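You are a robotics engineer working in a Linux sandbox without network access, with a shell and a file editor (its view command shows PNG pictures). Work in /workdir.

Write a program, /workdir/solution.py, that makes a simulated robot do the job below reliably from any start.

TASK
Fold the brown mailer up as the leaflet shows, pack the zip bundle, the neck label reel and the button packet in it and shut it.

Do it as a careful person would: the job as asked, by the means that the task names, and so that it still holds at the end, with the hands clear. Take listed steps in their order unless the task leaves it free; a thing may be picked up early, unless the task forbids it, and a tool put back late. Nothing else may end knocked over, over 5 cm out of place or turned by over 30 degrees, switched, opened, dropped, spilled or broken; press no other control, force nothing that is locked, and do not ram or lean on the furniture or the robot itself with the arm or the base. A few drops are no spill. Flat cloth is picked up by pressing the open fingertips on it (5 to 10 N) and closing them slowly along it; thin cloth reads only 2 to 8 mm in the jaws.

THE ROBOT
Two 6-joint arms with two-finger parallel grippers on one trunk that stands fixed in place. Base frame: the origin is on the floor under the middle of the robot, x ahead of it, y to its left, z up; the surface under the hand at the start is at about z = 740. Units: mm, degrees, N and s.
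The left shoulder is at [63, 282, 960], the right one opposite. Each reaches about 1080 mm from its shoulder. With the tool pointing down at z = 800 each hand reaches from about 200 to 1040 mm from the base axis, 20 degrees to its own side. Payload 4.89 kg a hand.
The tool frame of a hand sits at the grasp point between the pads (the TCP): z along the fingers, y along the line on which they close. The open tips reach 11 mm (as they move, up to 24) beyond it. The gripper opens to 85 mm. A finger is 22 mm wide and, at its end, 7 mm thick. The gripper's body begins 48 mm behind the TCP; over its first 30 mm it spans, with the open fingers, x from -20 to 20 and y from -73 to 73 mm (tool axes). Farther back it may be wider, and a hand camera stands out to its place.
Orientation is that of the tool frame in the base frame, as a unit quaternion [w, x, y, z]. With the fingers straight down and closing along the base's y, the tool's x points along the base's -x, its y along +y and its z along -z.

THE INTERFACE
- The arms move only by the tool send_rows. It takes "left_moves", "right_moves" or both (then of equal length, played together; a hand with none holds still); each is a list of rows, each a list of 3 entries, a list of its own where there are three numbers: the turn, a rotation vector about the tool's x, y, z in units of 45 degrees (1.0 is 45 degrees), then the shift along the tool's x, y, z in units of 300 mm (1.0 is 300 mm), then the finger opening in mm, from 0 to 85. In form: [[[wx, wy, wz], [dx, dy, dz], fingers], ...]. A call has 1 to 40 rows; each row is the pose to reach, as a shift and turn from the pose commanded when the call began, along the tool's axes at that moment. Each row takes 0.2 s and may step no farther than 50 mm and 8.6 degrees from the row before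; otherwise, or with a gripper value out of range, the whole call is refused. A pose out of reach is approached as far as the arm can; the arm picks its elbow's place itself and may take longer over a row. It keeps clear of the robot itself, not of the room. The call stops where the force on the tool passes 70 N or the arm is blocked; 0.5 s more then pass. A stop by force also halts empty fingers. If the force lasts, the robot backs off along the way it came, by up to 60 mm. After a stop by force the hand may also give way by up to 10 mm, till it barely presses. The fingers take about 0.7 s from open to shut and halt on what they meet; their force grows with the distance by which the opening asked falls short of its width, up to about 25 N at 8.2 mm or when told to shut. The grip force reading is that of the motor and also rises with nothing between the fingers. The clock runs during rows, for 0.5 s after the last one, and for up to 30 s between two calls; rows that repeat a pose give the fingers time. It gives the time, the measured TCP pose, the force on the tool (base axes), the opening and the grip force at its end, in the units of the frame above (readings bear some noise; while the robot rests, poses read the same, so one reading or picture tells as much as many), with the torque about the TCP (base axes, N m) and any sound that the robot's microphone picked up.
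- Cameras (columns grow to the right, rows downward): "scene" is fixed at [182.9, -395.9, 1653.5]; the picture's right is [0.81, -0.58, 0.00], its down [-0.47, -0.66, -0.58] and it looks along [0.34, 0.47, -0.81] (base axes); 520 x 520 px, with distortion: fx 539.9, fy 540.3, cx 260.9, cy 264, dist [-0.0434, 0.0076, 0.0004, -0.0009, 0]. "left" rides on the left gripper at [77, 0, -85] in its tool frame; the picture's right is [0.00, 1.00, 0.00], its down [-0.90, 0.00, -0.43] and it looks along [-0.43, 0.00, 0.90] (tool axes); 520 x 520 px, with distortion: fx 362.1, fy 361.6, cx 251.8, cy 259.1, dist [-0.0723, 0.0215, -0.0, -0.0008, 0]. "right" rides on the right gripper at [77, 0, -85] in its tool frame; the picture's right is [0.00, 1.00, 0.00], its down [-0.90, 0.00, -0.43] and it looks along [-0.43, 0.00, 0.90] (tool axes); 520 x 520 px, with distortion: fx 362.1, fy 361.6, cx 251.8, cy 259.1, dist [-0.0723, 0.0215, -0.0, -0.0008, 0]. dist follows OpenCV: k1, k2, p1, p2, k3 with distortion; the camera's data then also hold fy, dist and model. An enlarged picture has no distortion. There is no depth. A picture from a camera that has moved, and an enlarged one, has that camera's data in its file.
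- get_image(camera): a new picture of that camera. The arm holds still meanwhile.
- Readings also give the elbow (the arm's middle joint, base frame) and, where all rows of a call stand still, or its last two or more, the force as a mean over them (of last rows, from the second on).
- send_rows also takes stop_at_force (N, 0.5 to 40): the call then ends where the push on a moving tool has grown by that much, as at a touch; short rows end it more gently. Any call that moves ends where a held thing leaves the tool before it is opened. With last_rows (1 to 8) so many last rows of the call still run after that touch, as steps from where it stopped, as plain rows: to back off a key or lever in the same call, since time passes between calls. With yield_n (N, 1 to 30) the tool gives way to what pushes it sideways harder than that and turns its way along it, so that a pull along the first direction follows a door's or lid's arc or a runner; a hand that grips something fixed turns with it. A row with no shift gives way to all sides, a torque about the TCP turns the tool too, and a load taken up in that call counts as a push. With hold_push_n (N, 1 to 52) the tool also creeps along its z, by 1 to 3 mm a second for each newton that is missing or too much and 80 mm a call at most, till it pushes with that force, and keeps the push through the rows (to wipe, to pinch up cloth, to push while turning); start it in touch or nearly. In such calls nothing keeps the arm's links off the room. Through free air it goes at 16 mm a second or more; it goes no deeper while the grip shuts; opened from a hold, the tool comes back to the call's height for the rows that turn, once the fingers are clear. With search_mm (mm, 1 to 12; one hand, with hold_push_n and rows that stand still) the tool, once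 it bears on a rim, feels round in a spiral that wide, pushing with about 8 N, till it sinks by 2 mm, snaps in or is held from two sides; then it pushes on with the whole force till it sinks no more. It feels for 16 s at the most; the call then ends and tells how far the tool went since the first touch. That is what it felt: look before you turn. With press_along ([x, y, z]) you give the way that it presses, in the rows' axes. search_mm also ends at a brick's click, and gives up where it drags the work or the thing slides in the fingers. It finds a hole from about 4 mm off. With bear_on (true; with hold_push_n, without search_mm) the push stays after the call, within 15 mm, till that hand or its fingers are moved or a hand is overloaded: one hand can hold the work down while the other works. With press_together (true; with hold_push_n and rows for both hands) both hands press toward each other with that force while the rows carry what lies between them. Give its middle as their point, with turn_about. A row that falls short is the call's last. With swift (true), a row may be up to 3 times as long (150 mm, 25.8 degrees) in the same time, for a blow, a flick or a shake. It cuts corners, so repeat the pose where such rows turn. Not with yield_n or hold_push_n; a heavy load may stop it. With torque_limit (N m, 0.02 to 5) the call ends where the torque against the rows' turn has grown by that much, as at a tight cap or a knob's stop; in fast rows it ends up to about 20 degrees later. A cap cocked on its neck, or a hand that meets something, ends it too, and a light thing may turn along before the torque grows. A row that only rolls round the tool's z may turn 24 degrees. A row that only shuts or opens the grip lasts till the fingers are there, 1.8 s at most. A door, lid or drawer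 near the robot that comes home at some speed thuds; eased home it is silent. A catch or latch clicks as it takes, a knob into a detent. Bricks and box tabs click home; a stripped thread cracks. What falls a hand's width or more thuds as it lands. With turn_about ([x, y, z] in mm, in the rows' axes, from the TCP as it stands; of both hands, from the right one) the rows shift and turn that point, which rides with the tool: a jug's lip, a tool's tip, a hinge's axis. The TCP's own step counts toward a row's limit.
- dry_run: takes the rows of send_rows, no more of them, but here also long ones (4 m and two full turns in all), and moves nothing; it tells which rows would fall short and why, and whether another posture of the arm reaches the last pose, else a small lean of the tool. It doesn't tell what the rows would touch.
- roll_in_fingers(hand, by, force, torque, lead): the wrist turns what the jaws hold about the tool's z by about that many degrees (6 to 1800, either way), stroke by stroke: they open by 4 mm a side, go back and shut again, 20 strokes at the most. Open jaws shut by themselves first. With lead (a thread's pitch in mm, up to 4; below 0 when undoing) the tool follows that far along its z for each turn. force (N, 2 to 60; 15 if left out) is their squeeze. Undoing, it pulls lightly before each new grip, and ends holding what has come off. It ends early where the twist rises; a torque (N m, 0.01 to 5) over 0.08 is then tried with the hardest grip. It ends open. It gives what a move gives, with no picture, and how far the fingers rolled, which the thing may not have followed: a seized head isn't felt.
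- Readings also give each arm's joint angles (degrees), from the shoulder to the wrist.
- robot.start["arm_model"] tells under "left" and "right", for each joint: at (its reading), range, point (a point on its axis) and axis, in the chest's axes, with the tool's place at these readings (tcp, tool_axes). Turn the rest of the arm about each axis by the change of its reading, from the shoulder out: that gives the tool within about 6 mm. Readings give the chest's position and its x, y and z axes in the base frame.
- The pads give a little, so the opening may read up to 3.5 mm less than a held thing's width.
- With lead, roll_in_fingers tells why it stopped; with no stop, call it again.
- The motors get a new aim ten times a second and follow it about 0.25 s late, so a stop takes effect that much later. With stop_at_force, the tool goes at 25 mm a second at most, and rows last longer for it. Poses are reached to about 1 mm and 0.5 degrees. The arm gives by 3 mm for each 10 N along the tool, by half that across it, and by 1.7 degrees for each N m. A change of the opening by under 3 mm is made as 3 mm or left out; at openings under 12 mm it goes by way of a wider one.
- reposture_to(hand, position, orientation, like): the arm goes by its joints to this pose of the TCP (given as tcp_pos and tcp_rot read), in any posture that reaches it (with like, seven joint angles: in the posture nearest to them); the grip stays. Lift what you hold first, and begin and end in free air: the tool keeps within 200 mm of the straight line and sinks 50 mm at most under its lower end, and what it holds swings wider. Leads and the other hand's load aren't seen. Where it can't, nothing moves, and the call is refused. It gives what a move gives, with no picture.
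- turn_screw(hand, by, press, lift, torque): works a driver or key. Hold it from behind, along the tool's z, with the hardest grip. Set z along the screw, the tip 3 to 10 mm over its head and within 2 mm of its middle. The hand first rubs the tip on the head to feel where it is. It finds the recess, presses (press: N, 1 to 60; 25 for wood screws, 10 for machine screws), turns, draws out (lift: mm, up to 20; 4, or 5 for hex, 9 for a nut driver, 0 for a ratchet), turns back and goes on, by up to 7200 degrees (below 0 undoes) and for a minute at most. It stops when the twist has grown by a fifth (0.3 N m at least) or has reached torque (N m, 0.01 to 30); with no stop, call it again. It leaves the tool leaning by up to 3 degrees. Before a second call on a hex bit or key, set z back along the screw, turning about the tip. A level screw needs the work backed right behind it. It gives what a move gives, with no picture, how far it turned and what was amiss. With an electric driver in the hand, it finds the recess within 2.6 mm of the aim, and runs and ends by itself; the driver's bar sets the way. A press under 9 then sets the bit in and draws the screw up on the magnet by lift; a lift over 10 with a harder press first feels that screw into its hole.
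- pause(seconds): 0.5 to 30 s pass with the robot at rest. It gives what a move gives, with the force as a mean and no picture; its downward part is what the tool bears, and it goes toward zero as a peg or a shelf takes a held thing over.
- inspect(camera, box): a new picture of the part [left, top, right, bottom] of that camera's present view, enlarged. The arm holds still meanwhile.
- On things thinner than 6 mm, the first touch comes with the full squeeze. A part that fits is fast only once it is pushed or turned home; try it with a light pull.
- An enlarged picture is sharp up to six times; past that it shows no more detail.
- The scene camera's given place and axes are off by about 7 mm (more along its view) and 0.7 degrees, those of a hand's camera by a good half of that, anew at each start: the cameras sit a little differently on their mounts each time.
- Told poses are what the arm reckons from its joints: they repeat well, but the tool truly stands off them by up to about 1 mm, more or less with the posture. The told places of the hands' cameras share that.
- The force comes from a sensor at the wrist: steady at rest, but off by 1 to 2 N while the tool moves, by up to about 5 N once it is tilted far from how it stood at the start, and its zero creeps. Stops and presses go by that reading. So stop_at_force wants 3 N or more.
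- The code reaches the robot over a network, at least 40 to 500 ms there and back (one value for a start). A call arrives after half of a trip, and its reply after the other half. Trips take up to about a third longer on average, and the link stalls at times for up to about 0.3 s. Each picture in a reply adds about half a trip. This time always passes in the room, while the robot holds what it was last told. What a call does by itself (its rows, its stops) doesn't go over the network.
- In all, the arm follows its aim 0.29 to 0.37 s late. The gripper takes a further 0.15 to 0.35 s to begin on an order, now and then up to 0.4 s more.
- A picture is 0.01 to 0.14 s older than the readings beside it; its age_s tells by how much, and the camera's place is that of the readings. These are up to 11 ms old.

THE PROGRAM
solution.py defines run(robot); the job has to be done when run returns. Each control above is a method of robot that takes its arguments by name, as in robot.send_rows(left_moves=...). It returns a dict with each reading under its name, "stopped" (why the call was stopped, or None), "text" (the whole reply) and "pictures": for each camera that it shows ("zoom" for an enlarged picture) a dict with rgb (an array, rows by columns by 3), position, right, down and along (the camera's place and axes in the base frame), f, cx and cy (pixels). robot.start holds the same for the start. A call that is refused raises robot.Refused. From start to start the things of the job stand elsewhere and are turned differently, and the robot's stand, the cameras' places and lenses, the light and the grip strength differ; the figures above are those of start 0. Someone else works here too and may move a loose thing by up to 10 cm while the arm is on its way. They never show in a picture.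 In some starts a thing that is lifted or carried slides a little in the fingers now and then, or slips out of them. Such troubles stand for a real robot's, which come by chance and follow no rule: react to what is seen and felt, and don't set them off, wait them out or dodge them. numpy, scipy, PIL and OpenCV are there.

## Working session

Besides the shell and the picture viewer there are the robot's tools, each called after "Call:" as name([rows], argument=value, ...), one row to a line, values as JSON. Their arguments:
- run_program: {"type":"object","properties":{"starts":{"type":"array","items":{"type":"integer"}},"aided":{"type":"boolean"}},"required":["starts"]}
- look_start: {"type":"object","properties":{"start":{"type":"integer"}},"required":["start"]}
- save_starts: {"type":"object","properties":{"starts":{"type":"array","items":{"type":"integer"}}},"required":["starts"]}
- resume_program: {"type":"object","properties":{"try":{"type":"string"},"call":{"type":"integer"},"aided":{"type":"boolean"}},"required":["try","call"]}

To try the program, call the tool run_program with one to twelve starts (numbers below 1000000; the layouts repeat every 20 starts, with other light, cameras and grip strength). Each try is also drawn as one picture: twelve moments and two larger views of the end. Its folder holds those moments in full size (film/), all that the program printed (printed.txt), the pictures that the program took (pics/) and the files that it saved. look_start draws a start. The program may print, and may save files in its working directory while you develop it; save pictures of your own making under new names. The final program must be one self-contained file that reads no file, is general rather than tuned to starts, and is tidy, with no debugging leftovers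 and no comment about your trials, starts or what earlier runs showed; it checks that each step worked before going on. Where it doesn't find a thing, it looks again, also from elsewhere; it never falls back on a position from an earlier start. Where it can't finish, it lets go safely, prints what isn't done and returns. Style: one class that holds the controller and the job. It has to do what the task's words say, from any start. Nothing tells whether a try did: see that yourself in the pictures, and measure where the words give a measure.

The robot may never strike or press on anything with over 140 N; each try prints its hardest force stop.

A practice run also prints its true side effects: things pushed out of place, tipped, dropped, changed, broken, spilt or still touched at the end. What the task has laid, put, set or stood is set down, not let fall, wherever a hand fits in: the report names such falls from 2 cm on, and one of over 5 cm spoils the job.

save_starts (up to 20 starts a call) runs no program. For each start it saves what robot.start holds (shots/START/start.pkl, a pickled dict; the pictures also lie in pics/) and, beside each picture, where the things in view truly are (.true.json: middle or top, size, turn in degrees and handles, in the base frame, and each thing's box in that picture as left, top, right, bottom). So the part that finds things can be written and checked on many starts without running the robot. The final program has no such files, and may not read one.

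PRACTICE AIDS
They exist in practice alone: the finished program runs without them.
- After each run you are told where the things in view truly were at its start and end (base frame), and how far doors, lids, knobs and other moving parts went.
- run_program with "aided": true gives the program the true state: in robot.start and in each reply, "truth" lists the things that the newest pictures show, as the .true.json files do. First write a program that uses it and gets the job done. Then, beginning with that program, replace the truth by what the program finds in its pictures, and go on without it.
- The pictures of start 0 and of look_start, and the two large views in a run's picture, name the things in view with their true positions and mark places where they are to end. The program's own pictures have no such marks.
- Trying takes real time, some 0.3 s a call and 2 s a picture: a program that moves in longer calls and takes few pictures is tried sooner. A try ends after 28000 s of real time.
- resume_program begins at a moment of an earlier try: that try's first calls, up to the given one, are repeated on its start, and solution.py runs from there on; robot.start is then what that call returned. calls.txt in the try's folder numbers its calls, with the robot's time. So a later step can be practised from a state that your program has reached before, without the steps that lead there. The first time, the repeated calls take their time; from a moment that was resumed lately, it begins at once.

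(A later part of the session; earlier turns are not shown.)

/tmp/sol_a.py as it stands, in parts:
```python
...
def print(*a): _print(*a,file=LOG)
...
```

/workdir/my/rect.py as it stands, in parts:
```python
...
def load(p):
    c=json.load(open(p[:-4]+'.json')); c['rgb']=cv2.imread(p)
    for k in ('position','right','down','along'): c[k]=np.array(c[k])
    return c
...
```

```bash
cd /workdir && cat > my/cut.sh <<'E'
#!/bin/bash
# cut.sh RUN_START FROM [TO] : compact log excerpt
awk -v a="$2" -v b="${3:-NEVER}" 'index($0,a){f=1} index($0,b){f=0} f' /workdir/runs/${1/_/_start}/log.txt | sed 's/STOP stopped in row \([0-9]*\) ([a-z]* hand): /STOP \1 /; s/; the commanded.*//; s/\[ */[/g; s/  */ /g; s/\. / /g; s/\.\]/]/g'
E
chmod +x my/cut.sh; my/cut.sh 031_40 "== fold_wing 1" | sed 's/ [lr][fb]e=[0-9]*//g; s/ [lr][OTI]=[0-9]*//g' | grep "LOOK\|shut\|turn_in\|press" | head -48 | cut -c1-170
```

```text
 #277 press_down:271 |r p[-1 -102 98] e[-0.5 0.3 0.3] F[-0 -1 -0] o70.4 c[0.4 0.3] z1 h-0 f=90 b=90 tF=64 rW=90
 #278 press_down:272 |r p[-1 -101 87] e[-0.6 0.4 11.5] F[-0 -1 1] o70.4 c[0.4 0.3] z1 h-0 f=90 b=90 tF=64 rW=90 STOP touch
 #279 press_down:274 |r p[0 -101 86] e[0.4 0.8 -1.4] F[-2 0 25] o73.0 c[0.4 0.3] z2 h-0 f=90 b=90 tF=64 rW=90
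 #281 turn_in:925 |l p[13 98 147] e[0.4 0.6 0.8] F[2 3 -2] o0.0 c[0.4 0.3] z4 h-0 Lid=4 lW=105 rW=90
 #282 turn_in:926 |l p[58 143 144] e[-0.2 -0 0.3] F[-0 -0 -1] o0.0 c[0.4 0.3] z2 h-0 b=91 Lid=2 lW=52 rW=90
 #283 turn_in:927 |l p[57 143 145] e[-0.6 0 0.8] F[0 0 -1] o54.1 c[0.4 0.3] z1 h-0 b=91 Lid=2 lW=52 rW=90
 #284 turn_in:928 |l p[38 97 145] e[0.4 0.3 0.4] F[1 2 -1] o54.1 c[0.4 0.3] z2 h-0 Lid=2 tF=64 lW=104 rW=90
 #285 turn_in:929 |l p[47 61 147] e[0.3 0.4 0.4] F[1 1 -1] o21.1 c[0.4 0.3] z2 h-0 tF=64 lW=159 rW=90
 #287 turn_in:934 |l p[43 178 160] e[-0.3 0.2 0.7] F[0 -1 -1] o53.8 c[1.4 0.3] z1 h-0 f=90 b=90 lW=92 rW=90
 #288 stop_pressing:279 |r p[-1 -136 111] e[-1.5 24.7 -17.1] F[-1 0 -1] o69.4 c[0.4 0.3] z1 h-0 lW=92 rW=90 STOP 3 the held thing left the tool
LOOK #291 fold_wing 1 [494.2 1 0.2] f=90 b=90 tF=63 lW=90 rW=88 (342 0.98) ERR [0.2 -0 0.2] lT+5
== shut t=654 call 291 edge 348.0
 #292 press_down:271 |r p[-0 -102 98] e[-0.3 0.3 0.3] F[-0 -0 -0] o70.4 c[-0.2 0 ] z1 h-0 f=90 b=90 tF=64 lW=92 rW=90
 #293 press_down:272 |r p[-0 -101 88] e[-0.2 0.6 11.6] F[0 -1 1] o70.4 c[-0.2 0 ] z1 h-0 f=90 b=90 tF=64 lW=92 rW=90 STOP touch
 #294 press_down:274 |r p[1 -102 86] e[0.9 0.3 -1.3] F[-3 1 26] o73.0 c[0.8 0 ] z2 h-0 f=90 b=90 tF=64 lW=92 rW=90
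 #295 shut:1150 |l p[53 10 221] e[-0.2 -0.2 1.2] F[1 -0 -0] o42.2 c[0.8 0 ] z2 h-0 f=90 b=90 tF=64 lW=92 rW=90
 #296 shut:1151 |l p[35 10 179] e[-1.2 0.1 2.1] F[-1 1 3] o47.4 c[0.8 0 ] z2 h-0 f=90 b=90 Lid=5 tF=108 lW=92 rW=90
 #297 shut:1156 |l p[25 10 175] e[-0.5 -0.2 1.8] F[1 0 1] o40.3 c[0.8 0 ] z2 h-0 f=90 b=91 Lid=8 tF=111 lW=92 rW=90
 #298 shut:1156 |l p[15 10 170] e[0.2 0.3 3.3] F[1 -1 5] o40.3 c[0.8 0 ] z1 h-0 f=90 b=91 Lid=15 tF=112 lW=92 rW=90
 #299 shut:1156 |l p[2 10 161] e[0.1 -0.2 3.5] F[2 -1 5] o40.6 c[0.8 0 ] z1 h-0 b=91 Lid=25 tF=112 lW=92 rW=90
 #300 shut:1156 |l p[-8 10 153] e[-0.9 0.1 3.2] F[-1 -1 6] o40.3 c[0.8 0 ] z1 h-0 b=91 Lid=33 tF=112 lW=92 rW=90
 #301 shut:1156 |l p[-16 10 144] e[-1 0.1 3.4] F[-1 -1 5] o40.6 c[0.8 0 ] z1 h-0 f=90 Lid=40 tF=113 lW=92 rW=90
 #302 shut:1156 |l p[-18 10 134] e[-0.9 -0.2 3.5] F[-1 -1 5] o44.8 c[0.8 0 ] z1 h-0 f=90 Lid=46 tF=113 lW=92 rW=90
 #303 shut:1156 |l p[-20 10 123] e[-1 -0.3 1.6] F[-1 -2 2] o56.3 c[0.8 0 ] z1 h-0 f=90 Lid=49 tF=108 lW=92 rW=90
 #304 shut:1156 |l p[-21 10 120] e[0.9 0 2.3] F[3 -2 4] o48.3 c[0.8 0 ] z1 h-0 f=90 Lid=56 tF=114 lW=92 rW=90
 #305 shut:1156 |l p[-23 10 117] e[1.3 0.2 2 ] F[4 -1 2] o47.4 c[0.8 0 ] z1 h-0 f=90 Lid=60 tF=113 lW=92 rW=90
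 #306 shut:1157 |l p[-47 10 108] e[0.3 -0.3 1.2] F[3 0 2] o76.2 c[0.8 0 ] z1 h-0 f=90 Lid=67 tF=67 lW=92 rW=90
 #307 shut:1160 |l p[-75 10 94] e[-0.4 -0.2 1.7] F[2 -1 2] o80.6 c[0.8 0 ] z1 h-0 f=90 Lid=84 tF=63 lW=92 rW=90
 #308 shut:1161 |l p[-72 10 87] e[2.6 -0 11.3] F[0 -1 3] o81.6 c[0.8 0 ] z1 h-0 f=91 Lid=87 tF=45 lW=92 rW=90 STOP touch
 #310 shut:1163 |l p[-74 10 156] e[0.9 -0 -1.4] F[1 -1 -1] o80.3 c[0.8 0 ] z2 h-0 f=91 b=91 Lid=53 tF=54 lW=92 rW=90
 #311 stop_pressing:279 |r p[-0 -137 135] e[-1 5.1 -13.2] F[-0 -0 -1] o69.4 c[0.8 0 ] z1 h-0 f=91 Lid=53 tF=54 lW=92 rW=90 STOP 3 the held thing left the tool
LOOK #317 shut [494.3 0.4 0.3] f=91 b=91 Lid=53 tF=54 lW=89 rW=88 (492 0.99) ERR [-0.7 -0.6 0.3] lT+5
RESULT shut False
 #318 press_down:271 |r p[-0 -102 98] e[-0.1 0.3 0 ] F[-0 -1 -1] o70.4 c[0.7 0.6] z1 h-0 f=91 b=91 Lid=53 tF=54 lW=92 rW=90
 #319 press_down:272 |r p[-0 -102 87] e[-0 -0 11.4] F[1 -1 0] o70.4 c[0.7 0.6] z1 h-0 f=91 b=91 Lid=53 tF=54 lW=92 rW=90 STOP touch
 #320 press_down:274 |r p[1 -102 86] e[1.1 -0.2 -1 ] F[-2 1 24] o72.0 c[0.7 0.6] z2 h-0 f=91 b=91 Lid=53 tF=54 lW=92 rW=90
 #321 shut:1150 |l p[-57 9 159] e[-0.3 -0.8 0.2] F[-0 -0 -0] o45.1 c[0.7 0.6] z2 h-0 f=91 b=91 Lid=53 tF=54 lW=92 rW=90
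 #322 shut:1151 |l p[-34 9 122] e[-2.5 -0.6 2.5] F[-10 1 7] o51.2 c[2.7 0.5] z1 h-0 f=91 Lid=63 tF=97 lW=92 rW=90
 #323 shut:1156 |l p[-22 9 118] e[-0.6 -0.7 0.5] F[-4 -1 3] o48.0 c[5.7 -0.5] z1 h-2 f=91 Lid=66 tF=94 lW=91 rW=90
 #324 shut:1156 |l p[-25 9 114] e[-0.6 -0.7 -0.4] F[-2 1 -0] o49.9 c[5.7 -0.5] z1 h-2 f=91 Lid=68 tF=90 lW=91 rW=90 STOP 1 the held thing left the tool
 #325 shut:1156 |l p[-25 9 115] e[-0.6 -0.9 0.4] F[-3 -1 1] o47.4 c[5.7 -0.5] z1 h-2 f=91 Lid=69 tF=90 lW=91 rW=90
 #326 shut:1157 |l p[-47 10 107] e[0.1 0 0.2] F[2 -1 0] o75.5 c[5.7 -0.5] z1 h-2 f=91 Lid=70 tF=67 lW=91 rW=90
 #327 shut:1160 |l p[-75 10 93] e[-0 -0.2 0.7] F[1 -1 2] o81.3 c[5.7 -0.5] z1 h-2 f=91 Lid=85 tF=64 lW=91 rW=90
 #328 shut:1161 |l p[-71 10 87] e[3.6 -0.5 11.4] F[0 -1 5] o81.3 c[5.7 -0.5] z1 h-2 f=91 Lid=87 tF=44 lW=91 rW=90 STOP touch
 #330 shut:1163 |l p[-74 10 156] e[1.2 0.4 -1.4] F[0 -1 -1] o80.3 c[5.7 -0.5] z1 h-2 f=91 b=91 Lid=54 tF=54 lW=91 rW=90
 #331 stop_pressing:279 |r p[-0 -137 133] e[-1.2 5.4 -15.5] F[0 -1 -0] o80.3 c[5.7 -0.5] z1 h-2 f=91 Lid=54 tF=54 lW=91 rW=90 STOP 3 the held thing left the tool
LOOK #337 shut [499.9 -0.6 -1.8] f=91 b=91 Lid=54 tF=54 lW=89 rW=87 (493 0.99) ERR [-0.1 -0.6 0.2] lT+5
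RESULT shut False
```

```bash
cd /workdir && my/cut.sh 031_46 "== pack zip" | sed 's/ [lr][fb]e=[0-9]*//g; s/ [lr][OTI]=[0-9]*//g' | head -32 | cut -c1-200; my/cut.sh 031_46 "== lift_back" "== raise_back" | grep "LOOK\|lift_back\|stop_pr" | cut -c1-190
```

```text
== pack zip bundle t=434 call 201 edge 350.0
 #202 pick:640 |l p[5 390 170] e[1.3 -0.2 -0.5] F[-0 1 0] o85.1 c[-0.8 0.2] z1 h0 b=89
GOODS {'zip': (array([498.6, 391.6]), 0, array([1.6, 2.6]))}
 #204 pick:651 |l p[-46 391 56] e[1 -0.7 -0.7] F[-0 -0 -0] o47.2 c[-0.8 0.2] z1 h0
 #205 pick:652 |l p[-46 391 27] e[1.3 -0.8 -1.2] F[0 0 0] o47.2 c[-0.8 0.2] z1 h0
 #206 pick:654 |l p[-46 391 28] e[1.2 -0.8 -1.1] F[-1 1 2] o27.1 c[-0.8 0.2] z1 h0
 #207 pick:657 |l p[-46 391 56] e[1 -0.8 -1.1] F[-0 1 -1] o27.1 c[-0.8 0.2] z1 h0
 #208 pack:739 |l p[-20 230 56] e[0.8 -0.2 -1 ] F[-1 1 -0] o27.1 c[-0.8 0.2] z1 h0 f=90 b=89
 #209 stand_back:297 |r p[16 -140 320] e[0.8 0.2 -0.3] F[-0 -1 -0] o85.1 c[-0.8 0.2] z1 h0 f=90 b=89
LOOK #210 pack zip bundle [493.9 -0.5 -0.1] f=90 b=89 lW=2 (172 0.98) ERR [-0.1 -0.5 -0.1] 
 #211 pack:742 |r p[17 -250 320] e[-0.3 -0.5 0.1] F[-1 -1 0] o85.1 c[0.1 0.5] z1 h0 f=90 b=89
 #212 pack:745 |l p[-20 39 146] e[0.3 -0.6 0.4] F[0 1 -1] o27.1 c[0.1 0.5] z1 h0 f=90 b=89
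 #213 pack:747 |l p[-19 39 108] e[0.9 -0.6 0.5] F[-1 1 0] o27.1 c[0.1 0.5] z1 h0 f=90 b=89
 #214 pack:748 |l p[-19 40 88] e[1 -0.5 25.2] F[-0 0 -0] o27.1 c[0.1 0.5] z1 h0 f=90 b=89 STOP touch
 #215 pack:749 |l p[-19 40 146] e[0.8 -0.3 1 ] F[0 0 -0] o27.1 c[0.1 0.5] z1 h0 f=90 b=89
Setback: the zip bundle met something on its way in
 #216 put_aside:683 |l p[-42 390 40] e[1.1 -0.3 -0.6] F[-0 0 0] o27.1 c[0.1 0.5] z1 h0
 #217 put_aside:685 |l p[-42 390 28] e[1.2 -0.6 -0 ] F[-1 0 3] o27.1 c[0.1 0.5] z1 h0
 #218 put_aside:687 |l p[-42 390 27] e[1.2 -0.5 -0.9] F[-0 0 0] o43.2 c[0.1 0.5] z1 h0
 #219 put_aside:688 |l p[-43 390 157] e[0.6 0 -1 ] F[-0 1 -0] o43.2 c[0.1 0.5] z1 h0
 #220 let_go:311 |l p[-43 390 157] e[0 -0.1 0.1] F[0 1 -0] o65.3 c[0.1 0.5] z1 h0
 #221 let_go:312 |l p[-66 391 248] e[0.5 -0.1 0.5] F[0 1 -1] o65.3 c[0.1 0.5] z1 h0
 #222 stand_back:297 |l p[15 140 319] e[0.2 0.1 -1 ] F[-0 1 -0] o85.1 |r p[16 -140 320] e[0.3 -0.3 -0.3] F[-0 -1 -0] o85.1 c[0.1 0.5] z1 h0
 #223 stand_back:297 |l p[15 140 321] e[-0.2 -0.2 0.9] F[-0 1 -1] o85.1 |r p[16 -140 320] e[0.3 -0.4 -0.2] F[-0 -1 -1] o85.1 c[0.1 0.5] z1 h0
LOOK #225 pack zip bundle [494.3 -0.5 -0.2] f=90 b=89 Lid=2 lW=2 (327 0.98) ERR [0.3 -0.5 -0.2] 
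GOODS {}
 #226 pick:640 |l p[5 391 170] e[-0 0.5 0 ] F[0 0 0] o85.1 c[-0.3 0.5] z1 h0 b=89
GOODS {'zip': (array([448.1, 391.1]), 0, array([1.1, 1.1]))}
 #228 pick:640 |l p[-47 391 170] e[0.1 -0.2 -0.2] F[0 1 0] o85.1 c[-0.3 0.5] z1 h0 b=89
GOODS {'zip': (array([449.8, 392 ]), 0, array([2.8, 2 ]))}
 #230 pick:651 |l p[-93 393 60] e[1.7 0.8 3.6] F[-1 0 0] o47.2 c[-0.3 0.5] z1 h0
 #231 pick:652 |l p[-93 392 56] e[1.3 -0.2 27.8] F[-0 0 0] o47.2 c[-0.3 0.5] z1 h0
== lift_back t=103 call 51 edge 350.0
 #54 lift_back:859 |l p[-62 37 66] e[0.5 1 -0.7] F[-0 0 -0] o2.6 c[1 0] z3 h0 f=81
 #55 lift_back:860 |l p[-62 55 100] e[0.6 0.4 -0.4] F[-0 1 0] o2.6 |r p[264 -118 144] e[0.3 1 -0.1] F[-0 -0 -0] o0.0 c[6 13] z13 h2 f=80
 #56 lift_back:862 |r p[263 -72 24] e[0.1 2 0.3] F[1 -2 0] o0.0 c[6 16] z13 h2 f=80
 #57 lift_back:863 |l p[-60 40 80] e[2 3.7 14.9] F[-5 13 39] o3.3 c[9 8] z2 h1 f=79
 #58 lift_back:864 |l p[-60 39 80] e[2.5 3 15.2] F[-1 1 1] o36.0 c[9 7] z2 h1 f=80
 #62 lift_back:867 |r p[83 -72 210] e[0.3 1.8 0.5] F[1 -1 0] o0.0 c[9 7] z1 h1 f=80
 #63 lift_back:868 |r p[252 -162 70] e[0.3 2 0.5] F[0 -1 0] o0.0 c[9 7] z1 h1 f=80
 #64 stop_pressing:279 |l p[-3 -1 119] e[-1 -2.1 -17.8] F[-1 1 -0] o0.0 c[8 7] z1 h1 f=80
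LOOK #67 lift_back [453.4 7.2 0.6] f=80 tF=2 lW=2 lT=2 rfe=-2 rT=2 (479 0.99) ERR [0.4 0.2 -0.4] 
RESULT lift_back False
 #70 lift_back:859 |l p[-64 36 67] e[0.5 -0.4 0.2] F[-0 2 0] o2.6 c[1 0] z3 h0 f=80
 #71 lift_back:860 |l p[-64 55 100] e[1 0.1 0.4] F[-1 0 0] o2.6 |r p[264 -119 142] e[0.3 0 -1.2] F[1 -1 0] o0.0 c[1 5] z43 h0 f=77 lO=2 lT=4
 #72 lift_back:862 |r p[262 -74 23] e[-1.3 -0.2 -0.7] F[0 -1 -0] o0.0 c[1 5] z43 h0 f=77 lO=2 lT=4
 #73 lift_back:863 |l p[-64 36 65] e[0.5 -0.3 0.7] F[-1 1 0] o2.6 c[1 0] z7 h0 f=86
 #74 lift_back:864 |l p[-64 36 65] e[0.6 -0.6 0.7] F[-1 0 0] o36.0 c[1 0] z7 h0 f=82
 #78 lift_back:867 |r p[82 -75 210] e[-0.8 -0.6 0.6] F[2 -2 1] o0.0 c[0 1] z1 h1 f=82 b=81 Lid=10 tF=2
 #79 lift_back:868 |r p[251 -164 69] e[-0.7 0.3 -0.6] F[1 -1 0] o0.0 c[0 1] z1 h1 f=82 b=32
 #80 stop_pressing:279 |l p[-3 -2 119] e[-1 -2.9 -17.5] F[-1 1 -0] o0.0 c[8 0] z30 h1 f=81 b=31
LOOK #83 lift_back [442.9 12.5 -2.2] f=79 tF=3 lfe=-2 lW=2 lT=2 rfe=-2 rT=2 r=31 (552 0.99) ERR [-7.1 0.5 -0.2] 
RESULT lift_back True
```

```bash
cd /workdir
my/cut.sh 031_41 "INJECT" | sed 's/ [r][fb]e=[-0-9]*//g; s/ [r][OTI]=[-0-9]*//g' | head -34 | cut -c1-190 | grep -v "stand_back\|pinch"; echo; my/cut.sh 031_49 "== close_side 1" "== close_side -1" | grep "latch\|LOOK" | sed 's/ c\[[^]]*\]//' | tail -9| cut -c1-170; grep -n "^23[01]" -A0 runs/031_start46/calls.txt; cat runs/031_start46/printed.txt | head -5
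```

```text
INJECT no latch
 #111 f:1291 |l p[-12 99 177] e[-0.3 -0 0 ] F[1 -0 -1] o60.3 c[0.8 -1.6] z2 h0 b=87 lT=49 lI=30
 #112 close_side:1058 |r p[58 -99 51] e[-0.5 -0.1 1.2] F[3 1 3] o38.1 c[0.8 -1.6] z1 h0 b=80 lfe=84 lT=49 lI=30
 #113 close_side:1059 |r p[57 -188 84] e[-2.3 -0.4 0.1] F[3 1 3] o38.1 c[0.8 -1.6] z1 h0 lfe=84 lT=49 lI=30
LOOK #116 close_side 1 [492.6 0.5 -0.5] f=83 b=81 Lid=9 tF=4 lfe=90 lbe=89 lW=-8 lO=49 lT=40 rW=9 (337 0.97) ERR [-0.4 1.5 -0.5] Lid+8 tF+5 lfe+6 lbe+6 lW-10 lT-10 rW+9
RESULT close_side 1 False
 #119 close_side:1030 |r p[57 -98 52] e[-1.4 -0.1 2.7] F[2 2 12] o3.3 c[-1.6 -1.5] z2 h1 f=82 b=87 lbe=84
LOOK #125 close_side 1 [493 0 0] f=83 b=87 Lid=9 tF=4 lfe=90 lbe=89 lW=-8 lO=49 lT=40 rW=9 (62 0.97) ERR [1 1 0] Lid+9 tF+5 lbe+6 lW-10 rW+9
Setback: the mailer was not found as it should be
 #126 let_go:311 |r p[55 -98 52] e[0 0 0] F[3 1 4] o24.9 c[-1 -1] z1 h0 f=82 b=80 lbe=84
 #127 let_go:312 |r p[57 -173 92] e[0.4 0.4 -2.6] F[3 2 3] o24.9 c[-1 -1] z1 h0 f=82 b=80 lI=30
LOOK #131 close_side 1 [491.4 -0.9 -0.6] f=99 b=78 Lid=2 lfe=90 lbe=89 lW=-21 lO=49 lT=40 (311 0.97) ERR [-0.6 0.1 -0.6] lfe+6 lbe+5 lW-23 lT-9 rfe+7
GOODS {}
 #134 close_side:1030 |r p[59 -97 51] e[-0.5 -0.2 1.8] F[3 0 11] o3.3 c[0.6 0.9] z2 h1 f=82 b=86 lbe=84
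LOOK #136 close_side 1 [492.4 -0.8 -0.1] f=101 b=88 lfe=90 lbe=89 lO=48 lT=39 (130 0.99) ERR [0.4 -0.8 -0.1] f+19 lbe+5 rfe+4
 #137 catch_flap:990 |l p[-12 172 95] e[-0.3 0.5 0.3] F[-0 -1 -1] o82.5 c[-0.4 0.8] z2 h0 b=87 lfe=84 lbe=84 lO=49 lT=49 lI=30
 #138 catch_flap:991 |l p[-12 82 89] e[-0.5 1.5 0.5] F[0 1 -1] o46.5 c[-0.4 0.8] z2 h0 f=81 b=87 lfe=89 lbe=89 lO=89 lT=57 lI=34
 #139 close_side:1053 |l p[-12 82 85] e[0 0.9 0.6] F[0 1 0] o41.7 c[-0.4 0.8] z2 h0 f=81 b=87 lfe=89 lbe=89 lO=89 lT=66 lI=37
 #140 close_side:1053 |l p[-13 80 78] e[-0.6 0.8 1 ] F[1 0 1] o41.7 c[-0.4 0.8] z1 h0 f=81 b=87 lfe=89 lbe=89 lO=89 lT=75 lI=41
 #141 close_side:1053 |l p[-12 80 70] e[-0.4 1.1 0.7] F[0 0 2] o36.9 c[-0.4 0.8] z1 h0 f=81 b=87 lfe=90 lbe=89 lO=89 lT=79 lI=54
 #142 close_side:1053 |l p[-12 79 58] e[-0.1 0.9 1 ] F[1 1 2] o33.6 c[-0.4 0.8] z1 h0 f=82 b=87 lfe=90 lbe=89 lO=89 lT=82 lI=66
 #143 latch_wall:1000 |l p[-12 75 44] e[-0.5 1.5 0.7] F[1 1 2] o44.7 c[-0.4 0.8] z1 h0 f=82 b=87 lfe=90 lbe=89 lO=89 lT=84 lI=62
 #144 latch_wall:1002 |l p[-12 75 34] e[0.3 1.7 4.5] F[-1 5 12] o46.5 c[-0.4 0.8] z1 h0 f=82 b=87 lfe=94 lbe=92 lO=90 lT=84 lI=67

 #119 latch_wall:1004 |l p[-12 90 32] e[0.2 -0.2 0.1] F[0 -0 -0] o25.9 z2 h0 f=82 b=87 lfe=90 lbe=90 lO=90 lT=72 lI=107
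 #120 latch_wall:1005 |l p[-12 90 116] e[-0.4 -0.2 -0.1] F[0 -0 -1] o25.9 z2 h0 b=87 lfe=90 lbe=90 lO=90 lT=72 lI=107
 #121 latch_wall:1006 |l p[-12 90 116] e[-0.3 -0.3 -0.2] F[1 -0 -1] o0.0 z2 h0 b=87 lfe=90 lbe=90 lO=90 lT=72 lI=107
 #122 latch_wall:1007 |l p[-12 90 106] e[-0 -0.4 0.2] F[-0 0 -0] o0.0 z2 h0 b=87 lfe=90 lbe=90 lO=90 lT=72 lI=107
 #123 latch_wall:1009 |l p[-12 89 100] e[0.4 0.2 15.8] F[0 1 2] o0.0 z2 h0 b=87 lfe=90 lbe=90 lO=90 lT=76 lI=103 STOP touch
 #124 latch_wall:1009 |l p[-11 89 99] e[0.6 -0.2 15.3] F[-1 0 3] o0.0 z2 h0 b=87 lfe=90 lbe=90 lO=90 lT=80 lI=99 STOP touch heard: click, click
 #125 latch_wall:1010 |l p[-13 90 143] e[-0.5 0.1 -0.9] F[1 -0 -1] o0.0 z2 h0 b=87 lfe=90 lO=90 lT=80 lI=99
 #126 latch_wall:1011 |l p[-37 150 173] e[-0.4 -0.2 -1.1] F[0 0 -1] o0.0 z2 h0 b=87 lfe=90 lT=80
LOOK #131 close_side 1 [518.9 0.6 -0.4] f=88 b=87 Lid=2 lfe=90 lbe=90 lW=2 lO=89 lT=90 rO=-2 rT=4 (357 0.98) ERR [-0.1 0.6 -0.4] lT+10
230:230 481.2 s send_rows
231:231 482.3 s send_rows
```

```bash
cd /workdir && python3 - <<'E'
import pickle,numpy as np
s=pickle.load(open('shots/0/start.pkl','rb'))
for h in ('left',):
    for j in s['arm_model'][h]['joints'] if isinstance(s['arm_model'][h],dict) and 'joints' in s['arm_model'][h] else s['arm_model'][h]: print(j)
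E
grep -n "def \|^class" my/model.py | head -40; grep -h "lift_back:860" runs/0{29,31}_start*/log.txt | grep -o "c\[.*" | sed 's/  */ /g' | cut -c1-32 | tr '\n' '|'
```

```text
at
range
point
axis
slides
tcp
tool_axes
4:def rot(axis,deg):
8:def fk(h,q):
14:def ik(h,p,R,q):
22:def limits(h,q):
24:def tipz(g): return 23.8-(56.75-np.sqrt(57**2-(g/2-5.3)**2))
25:def gboxes(g):
41:def boxpts(b,step=5):
47:def gpts(g,step=5):
51:def capsules(h,q):
56:def segdist(P,a,b):
58:def armgap(S):
77:def mir(P): return P+[(u,-v) for u,v in P[::-1]]
92:def frames(A):
100:def polydist(Q,P):
106:def clear(p,R,g,A,lim=12,step=3):
117:def fmt(c): return ' '.join(f'{k}:{v[0]:.0f}{v[1]}' for k,v in c.items())
118:def draw(items,fn='/workdir/my/m.png',sz=330,views=((0,0),(90,0),(0,90)),scale=0.85,centre=(0,0,90)):
135:class Mock:
137:    def __init__(s,start=1,verbose=True):
144:    def reply(s,stopped=None):
150:    def note(s,kind,val,txt):
153:    def send_rows(s,left_moves=None,right_moves=None,**kw):
174:    def pause(s,seconds): s.n+=1; s.t+=seconds+0.3; return s.reply()
175:    def get_image(s,camera): s.n+=1; s.t+=0.4; return {'pictures':{camera:s.st['pictures'][camera]},'truth':s.truth}
176:    def inspect(s,camera,box): s.n+=1; s.t+=0.4; return {'pictures':{'zoom':s.st['pictures'][camera]},'truth':s.truth}
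177:    def report(s):
c[1. 7.] z43 h0 f=79 lO=2 lT=4|c[1. 5.] z43 h0 f=79 lO=2 lT=4|c[-1. 3.] z44 h0 f=79 lO=2 lT=4 |c[0. 5.] z43 h0 f=79 lO=2 lT=4|c[0. 4.] z43 h0 f=79 lO=2 lT=3 l|c[ 6. 13.] z13 h2 f=80|c[1. 5.] z43 h0 f=77 lO=2 lT=4|c[0. 5.] z43 h0 f=79 lO=2 lT=4|c[0. 4.] z44 h0 f=79 lO=2 lT=3 l|c[0. 5.] z43 h0 f=80 lO=2 lT=4 l|c[0. 3.] z44 h0 f=80 lO=2 lT=3 l|c[0. 6.] z43 h0 f=79 lO=2 lT=4|c[-1. 4.] z43 h0 f=79 lO=2 lT=4 |
```

```bash
cd /workdir/src; wc -l *.py; cat p0.py p1.py
```

```text
   76 dbg.py
    9 ed.py
   29 inj.py
   56 mock.py
   25 off.py
  154 p0.py
  161 p1.py
  158 p2.py
  139 p2b.py
  595 p3.py
    4 p4.py
    8 res.py
   22 t1.py
   16 t2.py
   24 t3.py
 1476 total
"""Folds the brown mailer, packs the zip bundle, the reel and the button packet in it, and shuts it.

The mailer's frame has its origin on the table under the middle of its floor, with u toward the lid, v to the
left and z up.  A side is +1 (left) or -1 (right).  Lengths are in mm, angles in degrees, forces in N.
"""
import re
from types import SimpleNamespace

import cv2
import numpy as np
from scipy.ndimage import map_coordinates
from scipy.spatial.transform import Rotation

TABLE = 740.0
HALF_CARD = 1.4
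U, V, Z = np.eye(3)
HAND = {1: 'left', -1: 'right'}

GOODS = {'zip bundle': (127, 27), 'button packet': (58, 40), 'neck label reel': (50, 50)}
GOODS_HEIGHT = 16
# in the order of packing: where each item goes (u, v), and how far down the hand fits there (z of the fingertips)
SLOTS = {'zip bundle': (-20, 0, 39), 'neck label reel': (21, -35, 21), 'button packet': (22, 33, 21)}


def mirrored(points):
    return points + [(u, -v) for u, v in points[::-1]]


# name: (parent, a point on the hinge, the way outward from the hinge, outline), all on the flat blank
PANELS = {
    'floor': (None, None, None, mirrored([(-54, 93.3), (54, 93.3)])),
    'front': ('floor', (-54, 0), (-1, 0), mirrored([(-54, 90), (-125, 90)])),
    'back': ('floor', (54, 0), (1, 0), mirrored([(54, 90), (125, 90)])),
    'lid': ('back', (125, 0), (1, 0), mirrored([(125, 82), (229.6, 82)])),
    'tuck flap': ('lid', (229.6, 0), (1, 0), mirrored([(229.6, 78.3), (277, 78.3), (290, 70.5), (295.6, 57)])),
}
for _side, _hand in HAND.items():
    _ear = [(57, 90), (123, 90), (121.2, 115), (106.8, 140.2), (57, 140.2)]
    for _name, _parent, _hinge, _outline in (
            ('front ear', 'front', 90, [(-u, v) for u, v in _ear]),
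            ('back ear', 'back', 90, _ear),
            ('wing', 'lid', 82, [(126, 82), (224, 82), (201.5, 145), (171, 145), (148, 125), (133, 105)]),
            ('outer', 'floor', 93.3, [(-55.6, 93.3), (55.6, 93.3), (55.6, 164.2), (-55.6, 164.2)]),
            ('top', _hand + ' outer', 164.2, [(-52, 164.2), (52, 164.2), (52, 171.2), (-52, 171.2)]),
            ('inner', _hand + ' top', 171.2, [(-51.5, 171.2), (51.5, 171.2), (48.8, 240.3), (-48.8, 240.3)])):
        PANELS[f'{_hand} {_name}'] = (_parent, (0, _side * _hinge), (0, _side), [(u, _side * v) for u, v in _outline])


def sin(degrees):
    return np.sin(np.radians(degrees))


def cos(degrees):
    return np.cos(np.radians(degrees))


def unit(vector):
    return np.asarray(vector, float) / np.linalg.norm(vector)


def turn(axis, degrees):
    x, y, z = unit(axis)
    cross = np.array([[0, -z, y], [z, 0, -x], [-y, x, 0]])
    return np.eye(3) + sin(degrees) * cross + (1 - cos(degrees)) * cross @ cross


def wrapped(degrees, period=360):
    return (degrees + period / 2) % period - period / 2


def pointing(along, x):
    """The tool's axes for fingers along the given direction and the camera's side as near as can be to x."""
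    along = unit(along)
    x = unit(x - along * (along @ x))
    return np.stack([x, np.cross(along, x), along], 1)


def leaning(u=0, v=0):
    """The fingers' direction when the hand leans from upright toward u and toward v."""
    return -unit([np.tan(np.radians(u)), np.tan(np.radians(v)), 1])


def blend(first, second, share):
    """An orientation between two others; the wrist turns the way that keeps it inside its range."""
    down, parts = pointing(-Z, -U), []
    for axes in (first, second):
        normal = np.cross(-Z, axes[:, 2])
        lean = normal / max(np.linalg.norm(normal), 1e-9) * np.arctan2(np.linalg.norm(normal), -axes[2, 2])
        x = Rotation.from_rotvec(-lean).apply(axes[:, 0])
        parts.append(np.array([lean[0], lean[1], np.arctan2(-x[1], -x[0])]))
    mixed = parts[0] * (1 - share) + parts[1] * share
    return (Rotation.from_rotvec(mixed * (1, 1, 0)) * Rotation.from_rotvec(mixed * Z)).as_matrix() @ down


def angle_between(first, second):
    return np.degrees(np.arccos(np.clip((np.trace(first.T @ second) - 1) / 2, -1, 1)))


def finger_reach(opening):
    """How far the fingertips stand beyond the TCP."""
    return np.sqrt(57 ** 2 - (opening / 2 - 5.3) ** 2) - 32.95


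def panel_frames(angles):
    """Each panel's rotation and offset in the mailer's frame.

    An inner wall bends as far as its wall top.  'rocked' is how far the lid's weight has tipped the floor up.
    """
    rocked, pivot = turn(V, angles.get('rocked', 0)), 54 * U
    frames = {'floor': (rocked, pivot - rocked @ pivot + HALF_CARD * Z)}
    for name, (parent, hinge, outward, _) in PANELS.items():
        if parent:
            rotation, offset = frames[parent]
            angle = angles.get(name.replace('inner', 'top'), 0) + angles.get('rocked', 0) * (name == 'back')
            if angle:
                bend, hinge = turn([outward[1], -outward[0], 0], angle), np.array([*hinge, 0.0])
                rotation, offset = rotation @ bend, rotation @ (hinge - bend @ hinge) + offset
            frames[name] = rotation, offset
    return frames


def placed_panels(state):
    """The same in the base frame, for a state that also holds the mailer's x, y and heading."""
    heading, origin = turn(Z, state['heading']), np.array([state['x'], state['y'], TABLE])
    return {name: (heading @ rotation, heading @ offset + origin)
            for name, (rotation, offset) in panel_frames(state).items()}


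def outer_face(name, angles, u, v):
    """A point on the outer face of a panel, given by its place on the flat blank, and that face's normal."""
    rotation, offset = panel_frames(angles)[name]
    return rotation @ (u, v, -HALF_CARD) + offset, -rotation[:, 2]


class Setback(Exception):
    """A step did not go as it should; the hands let go and it is tried again."""


class Packer:
    """Controls both arms and carries out the job.  A pose is (TCP position, tool axes, finger opening)."""

    def __init__(self, robot):
        self.robot = robot
        self.reading = robot.start
        self.aim = {side: (*self.measured(side), min(self.opening(side), 85.0)) for side in HAND}
        self.clicked = False
        self.table_tint = {}
        self.mounting = {}
        self.edge = None
        self.box = {'x': 560.0, 'y': 60.0, 'heading': 0.0}
        self.unsure = []
        self.goods = {}
        self.carried = None

    # ------------------------------------------------------------------ moving

    def measured(self, side):
        w, x, y, z = self.reading[HAND[side] + '_tcp_rot']
        return np.array(self.reading[HAND[side] + '_tcp_pos'], float), Rotation.from_quat([x, y, z, w]).as_matrix()

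    def opening(self, side):
        return float(self.reading[HAND[side] + '_opening'])

    def resync(self, side):
        """Takes the measured pose for the commanded one, which holds where nothing pushes on the hand."""
        self.aim[side] = (*self.measured(side), self.aim[side][2])

    def note(self, reply):
        self.reading = reply
        self.clicked |= bool(re.search(r'heard:.*click', reply.get('text') or ''))

    def wait(self, seconds):
        self.note(self.robot.pause(seconds=seconds))

    def rows_along(self, paths, speed, spin):
        """Cuts the hands' paths into rows of equal number that keep to the speed and the rate of turn."""
        rows, now = {side: [] for side in paths}, {side: self.aim[side] for side in paths}
        for index in range(max(map(len, paths.values()))):
            goal = {side: path[min(index, len(path) - 1)] for side, path in paths.items()}
            count = 1
            for side in paths:
                turns = [blend(now[side][1], goal[side][1], share) for share in np.linspace(0, 1, 5)]
                seconds = max(np.linalg.norm(goal[side][0] - now[side][0]) / speed,
                              4 * max(map(angle_between, turns, turns[1:])) / spin)
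                count = max(count, int(np.ceil(seconds / 0.2 - 0.01)))
            for side in paths:
                rows[side] += [(now[side][0] + share * (goal[side][0] - now[side][0]),
                                blend(now[side][1], goal[side][1], share), goal[side][2])
                               for share in np.arange(1, count + 1) / count]
            now = goal
        return rows

    def send(self, rows, **options):
        """Sends rows of poses as they are; returns why the call was stopped, or None."""
        moves = {}
        for side, poses in rows.items():
            start, axes, _ = self.aim[side]
            moves[HAND[side] + '_moves'] = [
                [(Rotation.from_matrix(axes.T @ turned).as_rotvec() / (np.pi / 4)).tolist(),
                 (axes.T @ (position - start) / 300).tolist(), float(np.clip(opening, 0, 85))]
                for position, turned, opening in poses]
        self.note(self.robot.send_rows(**moves, **options))
        self.aim.update({side: poses[-1] for side, poses in rows.items()})
        return self.reading['stopped']

    def move_both(self, paths, speed=150, spin=40):
        """Moves the hands along their paths.  A load that leaves the fingers stops a call, but not the move."""
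        while all(paths.values()):
            rows = self.rows_along(paths, speed, spin)
            done, stopped = 40, self.send({side: poses[:40] for side, poses in rows.items()})
            if stopped:
                row = re.search(r'row (\d+)', stopped)
                done = int(row.group(1)) - 1 if row else 0
                for side in paths:
                    self.aim[side] = (*self.measured(side), rows[side][done][2])
                if 'left the tool' not in stopped:
                    raise Setback(stopped)
            paths = {side: poses[done:] for side, poses in rows.items()}
        for side in paths:
            if np.linalg.norm(self.measured(side)[0] - self.aim[side][0]) > 25:
                raise Setback(f'the {HAND[side]} hand fell short of its pose')

    def move(self, side, path, speed=150, spin=40):
        self.move_both({side: path}, speed, spin)

    def touch(self, side, pose, force, speed=12):
        """Moves straight toward the pose until the push has grown by that force; returns the way left over."""
        start = self.aim[side][0]
        rows = self.rows_along({side: [pose]}, max(speed, np.linalg.norm(pose[0] - start) / 7.9), 40)
        stopped = self.send(rows, stop_at_force=force)
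        if not stopped:
            return 0.0
        way = unit(pose[0] - start)
        left_over = max((pose[0] - self.measured(side)[0]) @ way, 0.0)
        self.aim[side] = (pose[0] - left_over * way, *pose[1:])
        return left_over

    def grip(self, side, opening):
        self.move(side, [(*self.aim[side][:2], opening)])
        return self.opening(side)

    def in_mailer_frame(self, at):
        return (turn(Z, -self.box['heading']) @ (at[0] - self.box['x'], at[1] - self.box['y'], 0))[:2]

    def in_base_frame(self, point):
        return (self.box['x'], self.box['y'], TABLE) + turn(Z, self.box['heading']) @ point

    def shifted(self, pose, u=0, v=0, z=0, opening=None):
        """The pose moved along the mailer's axes."""
        shift = turn(Z, self.box['heading']) @ (u, v, z)
        return pose[0] + shift, pose[1], pose[2] if opening is None else opening

    def tip(self, point, along, x, opening=0, offset=None, frame=None):
        """The pose that has the fingertips, or the tool's point at offset, at a point in the mailer's frame."""
        frame = frame or self.box
        heading = turn(Z, frame['heading'])
        axes = heading @ pointing(along, x)
        offset = finger_reach(opening) * Z if offset is None else offset
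        return (frame['x'], frame['y'], TABLE) + heading @ point - axes @ offset, axes, opening

    def against(self, point, normal, along, x, opening, finger):
        """The pose in which one finger (+1 or -1 on the tool's y) bears on a face at a point, without entering it."""
        axes, reach = pointing(along, x), finger_reach(opening)
        corners = np.array([(width, finger * (opening / 2 + thickness), reach - back) for width in (-11, 11)
                            for thickness, back in ((0, 0), (4.8, 0), (12, 6.5))]) @ axes.T
        end = axes @ (0, finger * (opening / 2 + 2.4), reach)
        return self.tip(point - end - normal * ((corners - end) @ normal).min(), along, x, opening, np.zeros(3))

    def press_down(self, side, pose, force, approach):
        """Comes down on the card at the pose and keeps pressing there while the other hand works."""
        self.move(side, approach + [self.shifted(pose, z=11)], 200)
        if not 0 < self.touch(side, self.shifted(pose, z=-11), 7) < 19:
            raise Setback('the holding hand did not meet the card where it should')
        self.send({side: [self.aim[side]] * 5}, hold_push_n=force, bear_on=True,
                  press_along=(-self.aim[side][1][2]).tolist())
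        self.resync(side)

    def stop_pressing(self, side, height, outward=0):
        self.send(self.rows_along({side: [self.shifted(self.aim[side], z=25),
                                          self.shifted(self.aim[side], v=side * outward, z=height + 12)]}, 150, 40))
        self.resync(side)

    def view_pose(self, side):
        return np.array([self.box['x'] + 15, self.box['y'] + side * 140, TABLE + 320]), pointing(-Z, side * V), 85

    def stand_back(self, sides):
        """Takes the hands round the mailer to where they look down on it from either side."""
        paths = {}
        for side in sides:
            (position, axes, opening), view = self.aim[side], self.view_pose(side)
            if position[2] > TABLE + 280:
                paths[side] = [self.aim[side], view] if len(sides) > 1 else [view]
            else:
                aside = self.box['y'] + side * max(side * (position[1] - self.box['y']), 190)
                height = max(position[2] + 20, TABLE + 190)
                paths[side] = [(np.array([position[0], aside, height]), blend(axes, view[1], 0.5), opening), view]
        self.move_both(paths, 230)
        for side in sides:
            if np.linalg.norm(self.measured(side)[0] - self.aim[side][0]) > 0.9:
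                self.resync(side)

    def let_go(self):
        """Sets down what is carried, opens what is gripped, and backs both hands out along their fingers."""
        if self.carried:
            self.put_aside()
        for side in HAND:
            self.resync(side)
            position, axes, _ = self.aim[side]
            if position[2] < TABLE + 280:
                opening = min(self.opening(side) + 22, 85) if self.opening(side) > 1.5 else 0
                self.grip(side, opening)
                self.send(self.rows_along({side: [(position - 80 * axes[:, 2] + 15 * Z, axes, opening)]}, 80, 40))
                self.resync(side)
        self.stand_back(HAND)
```

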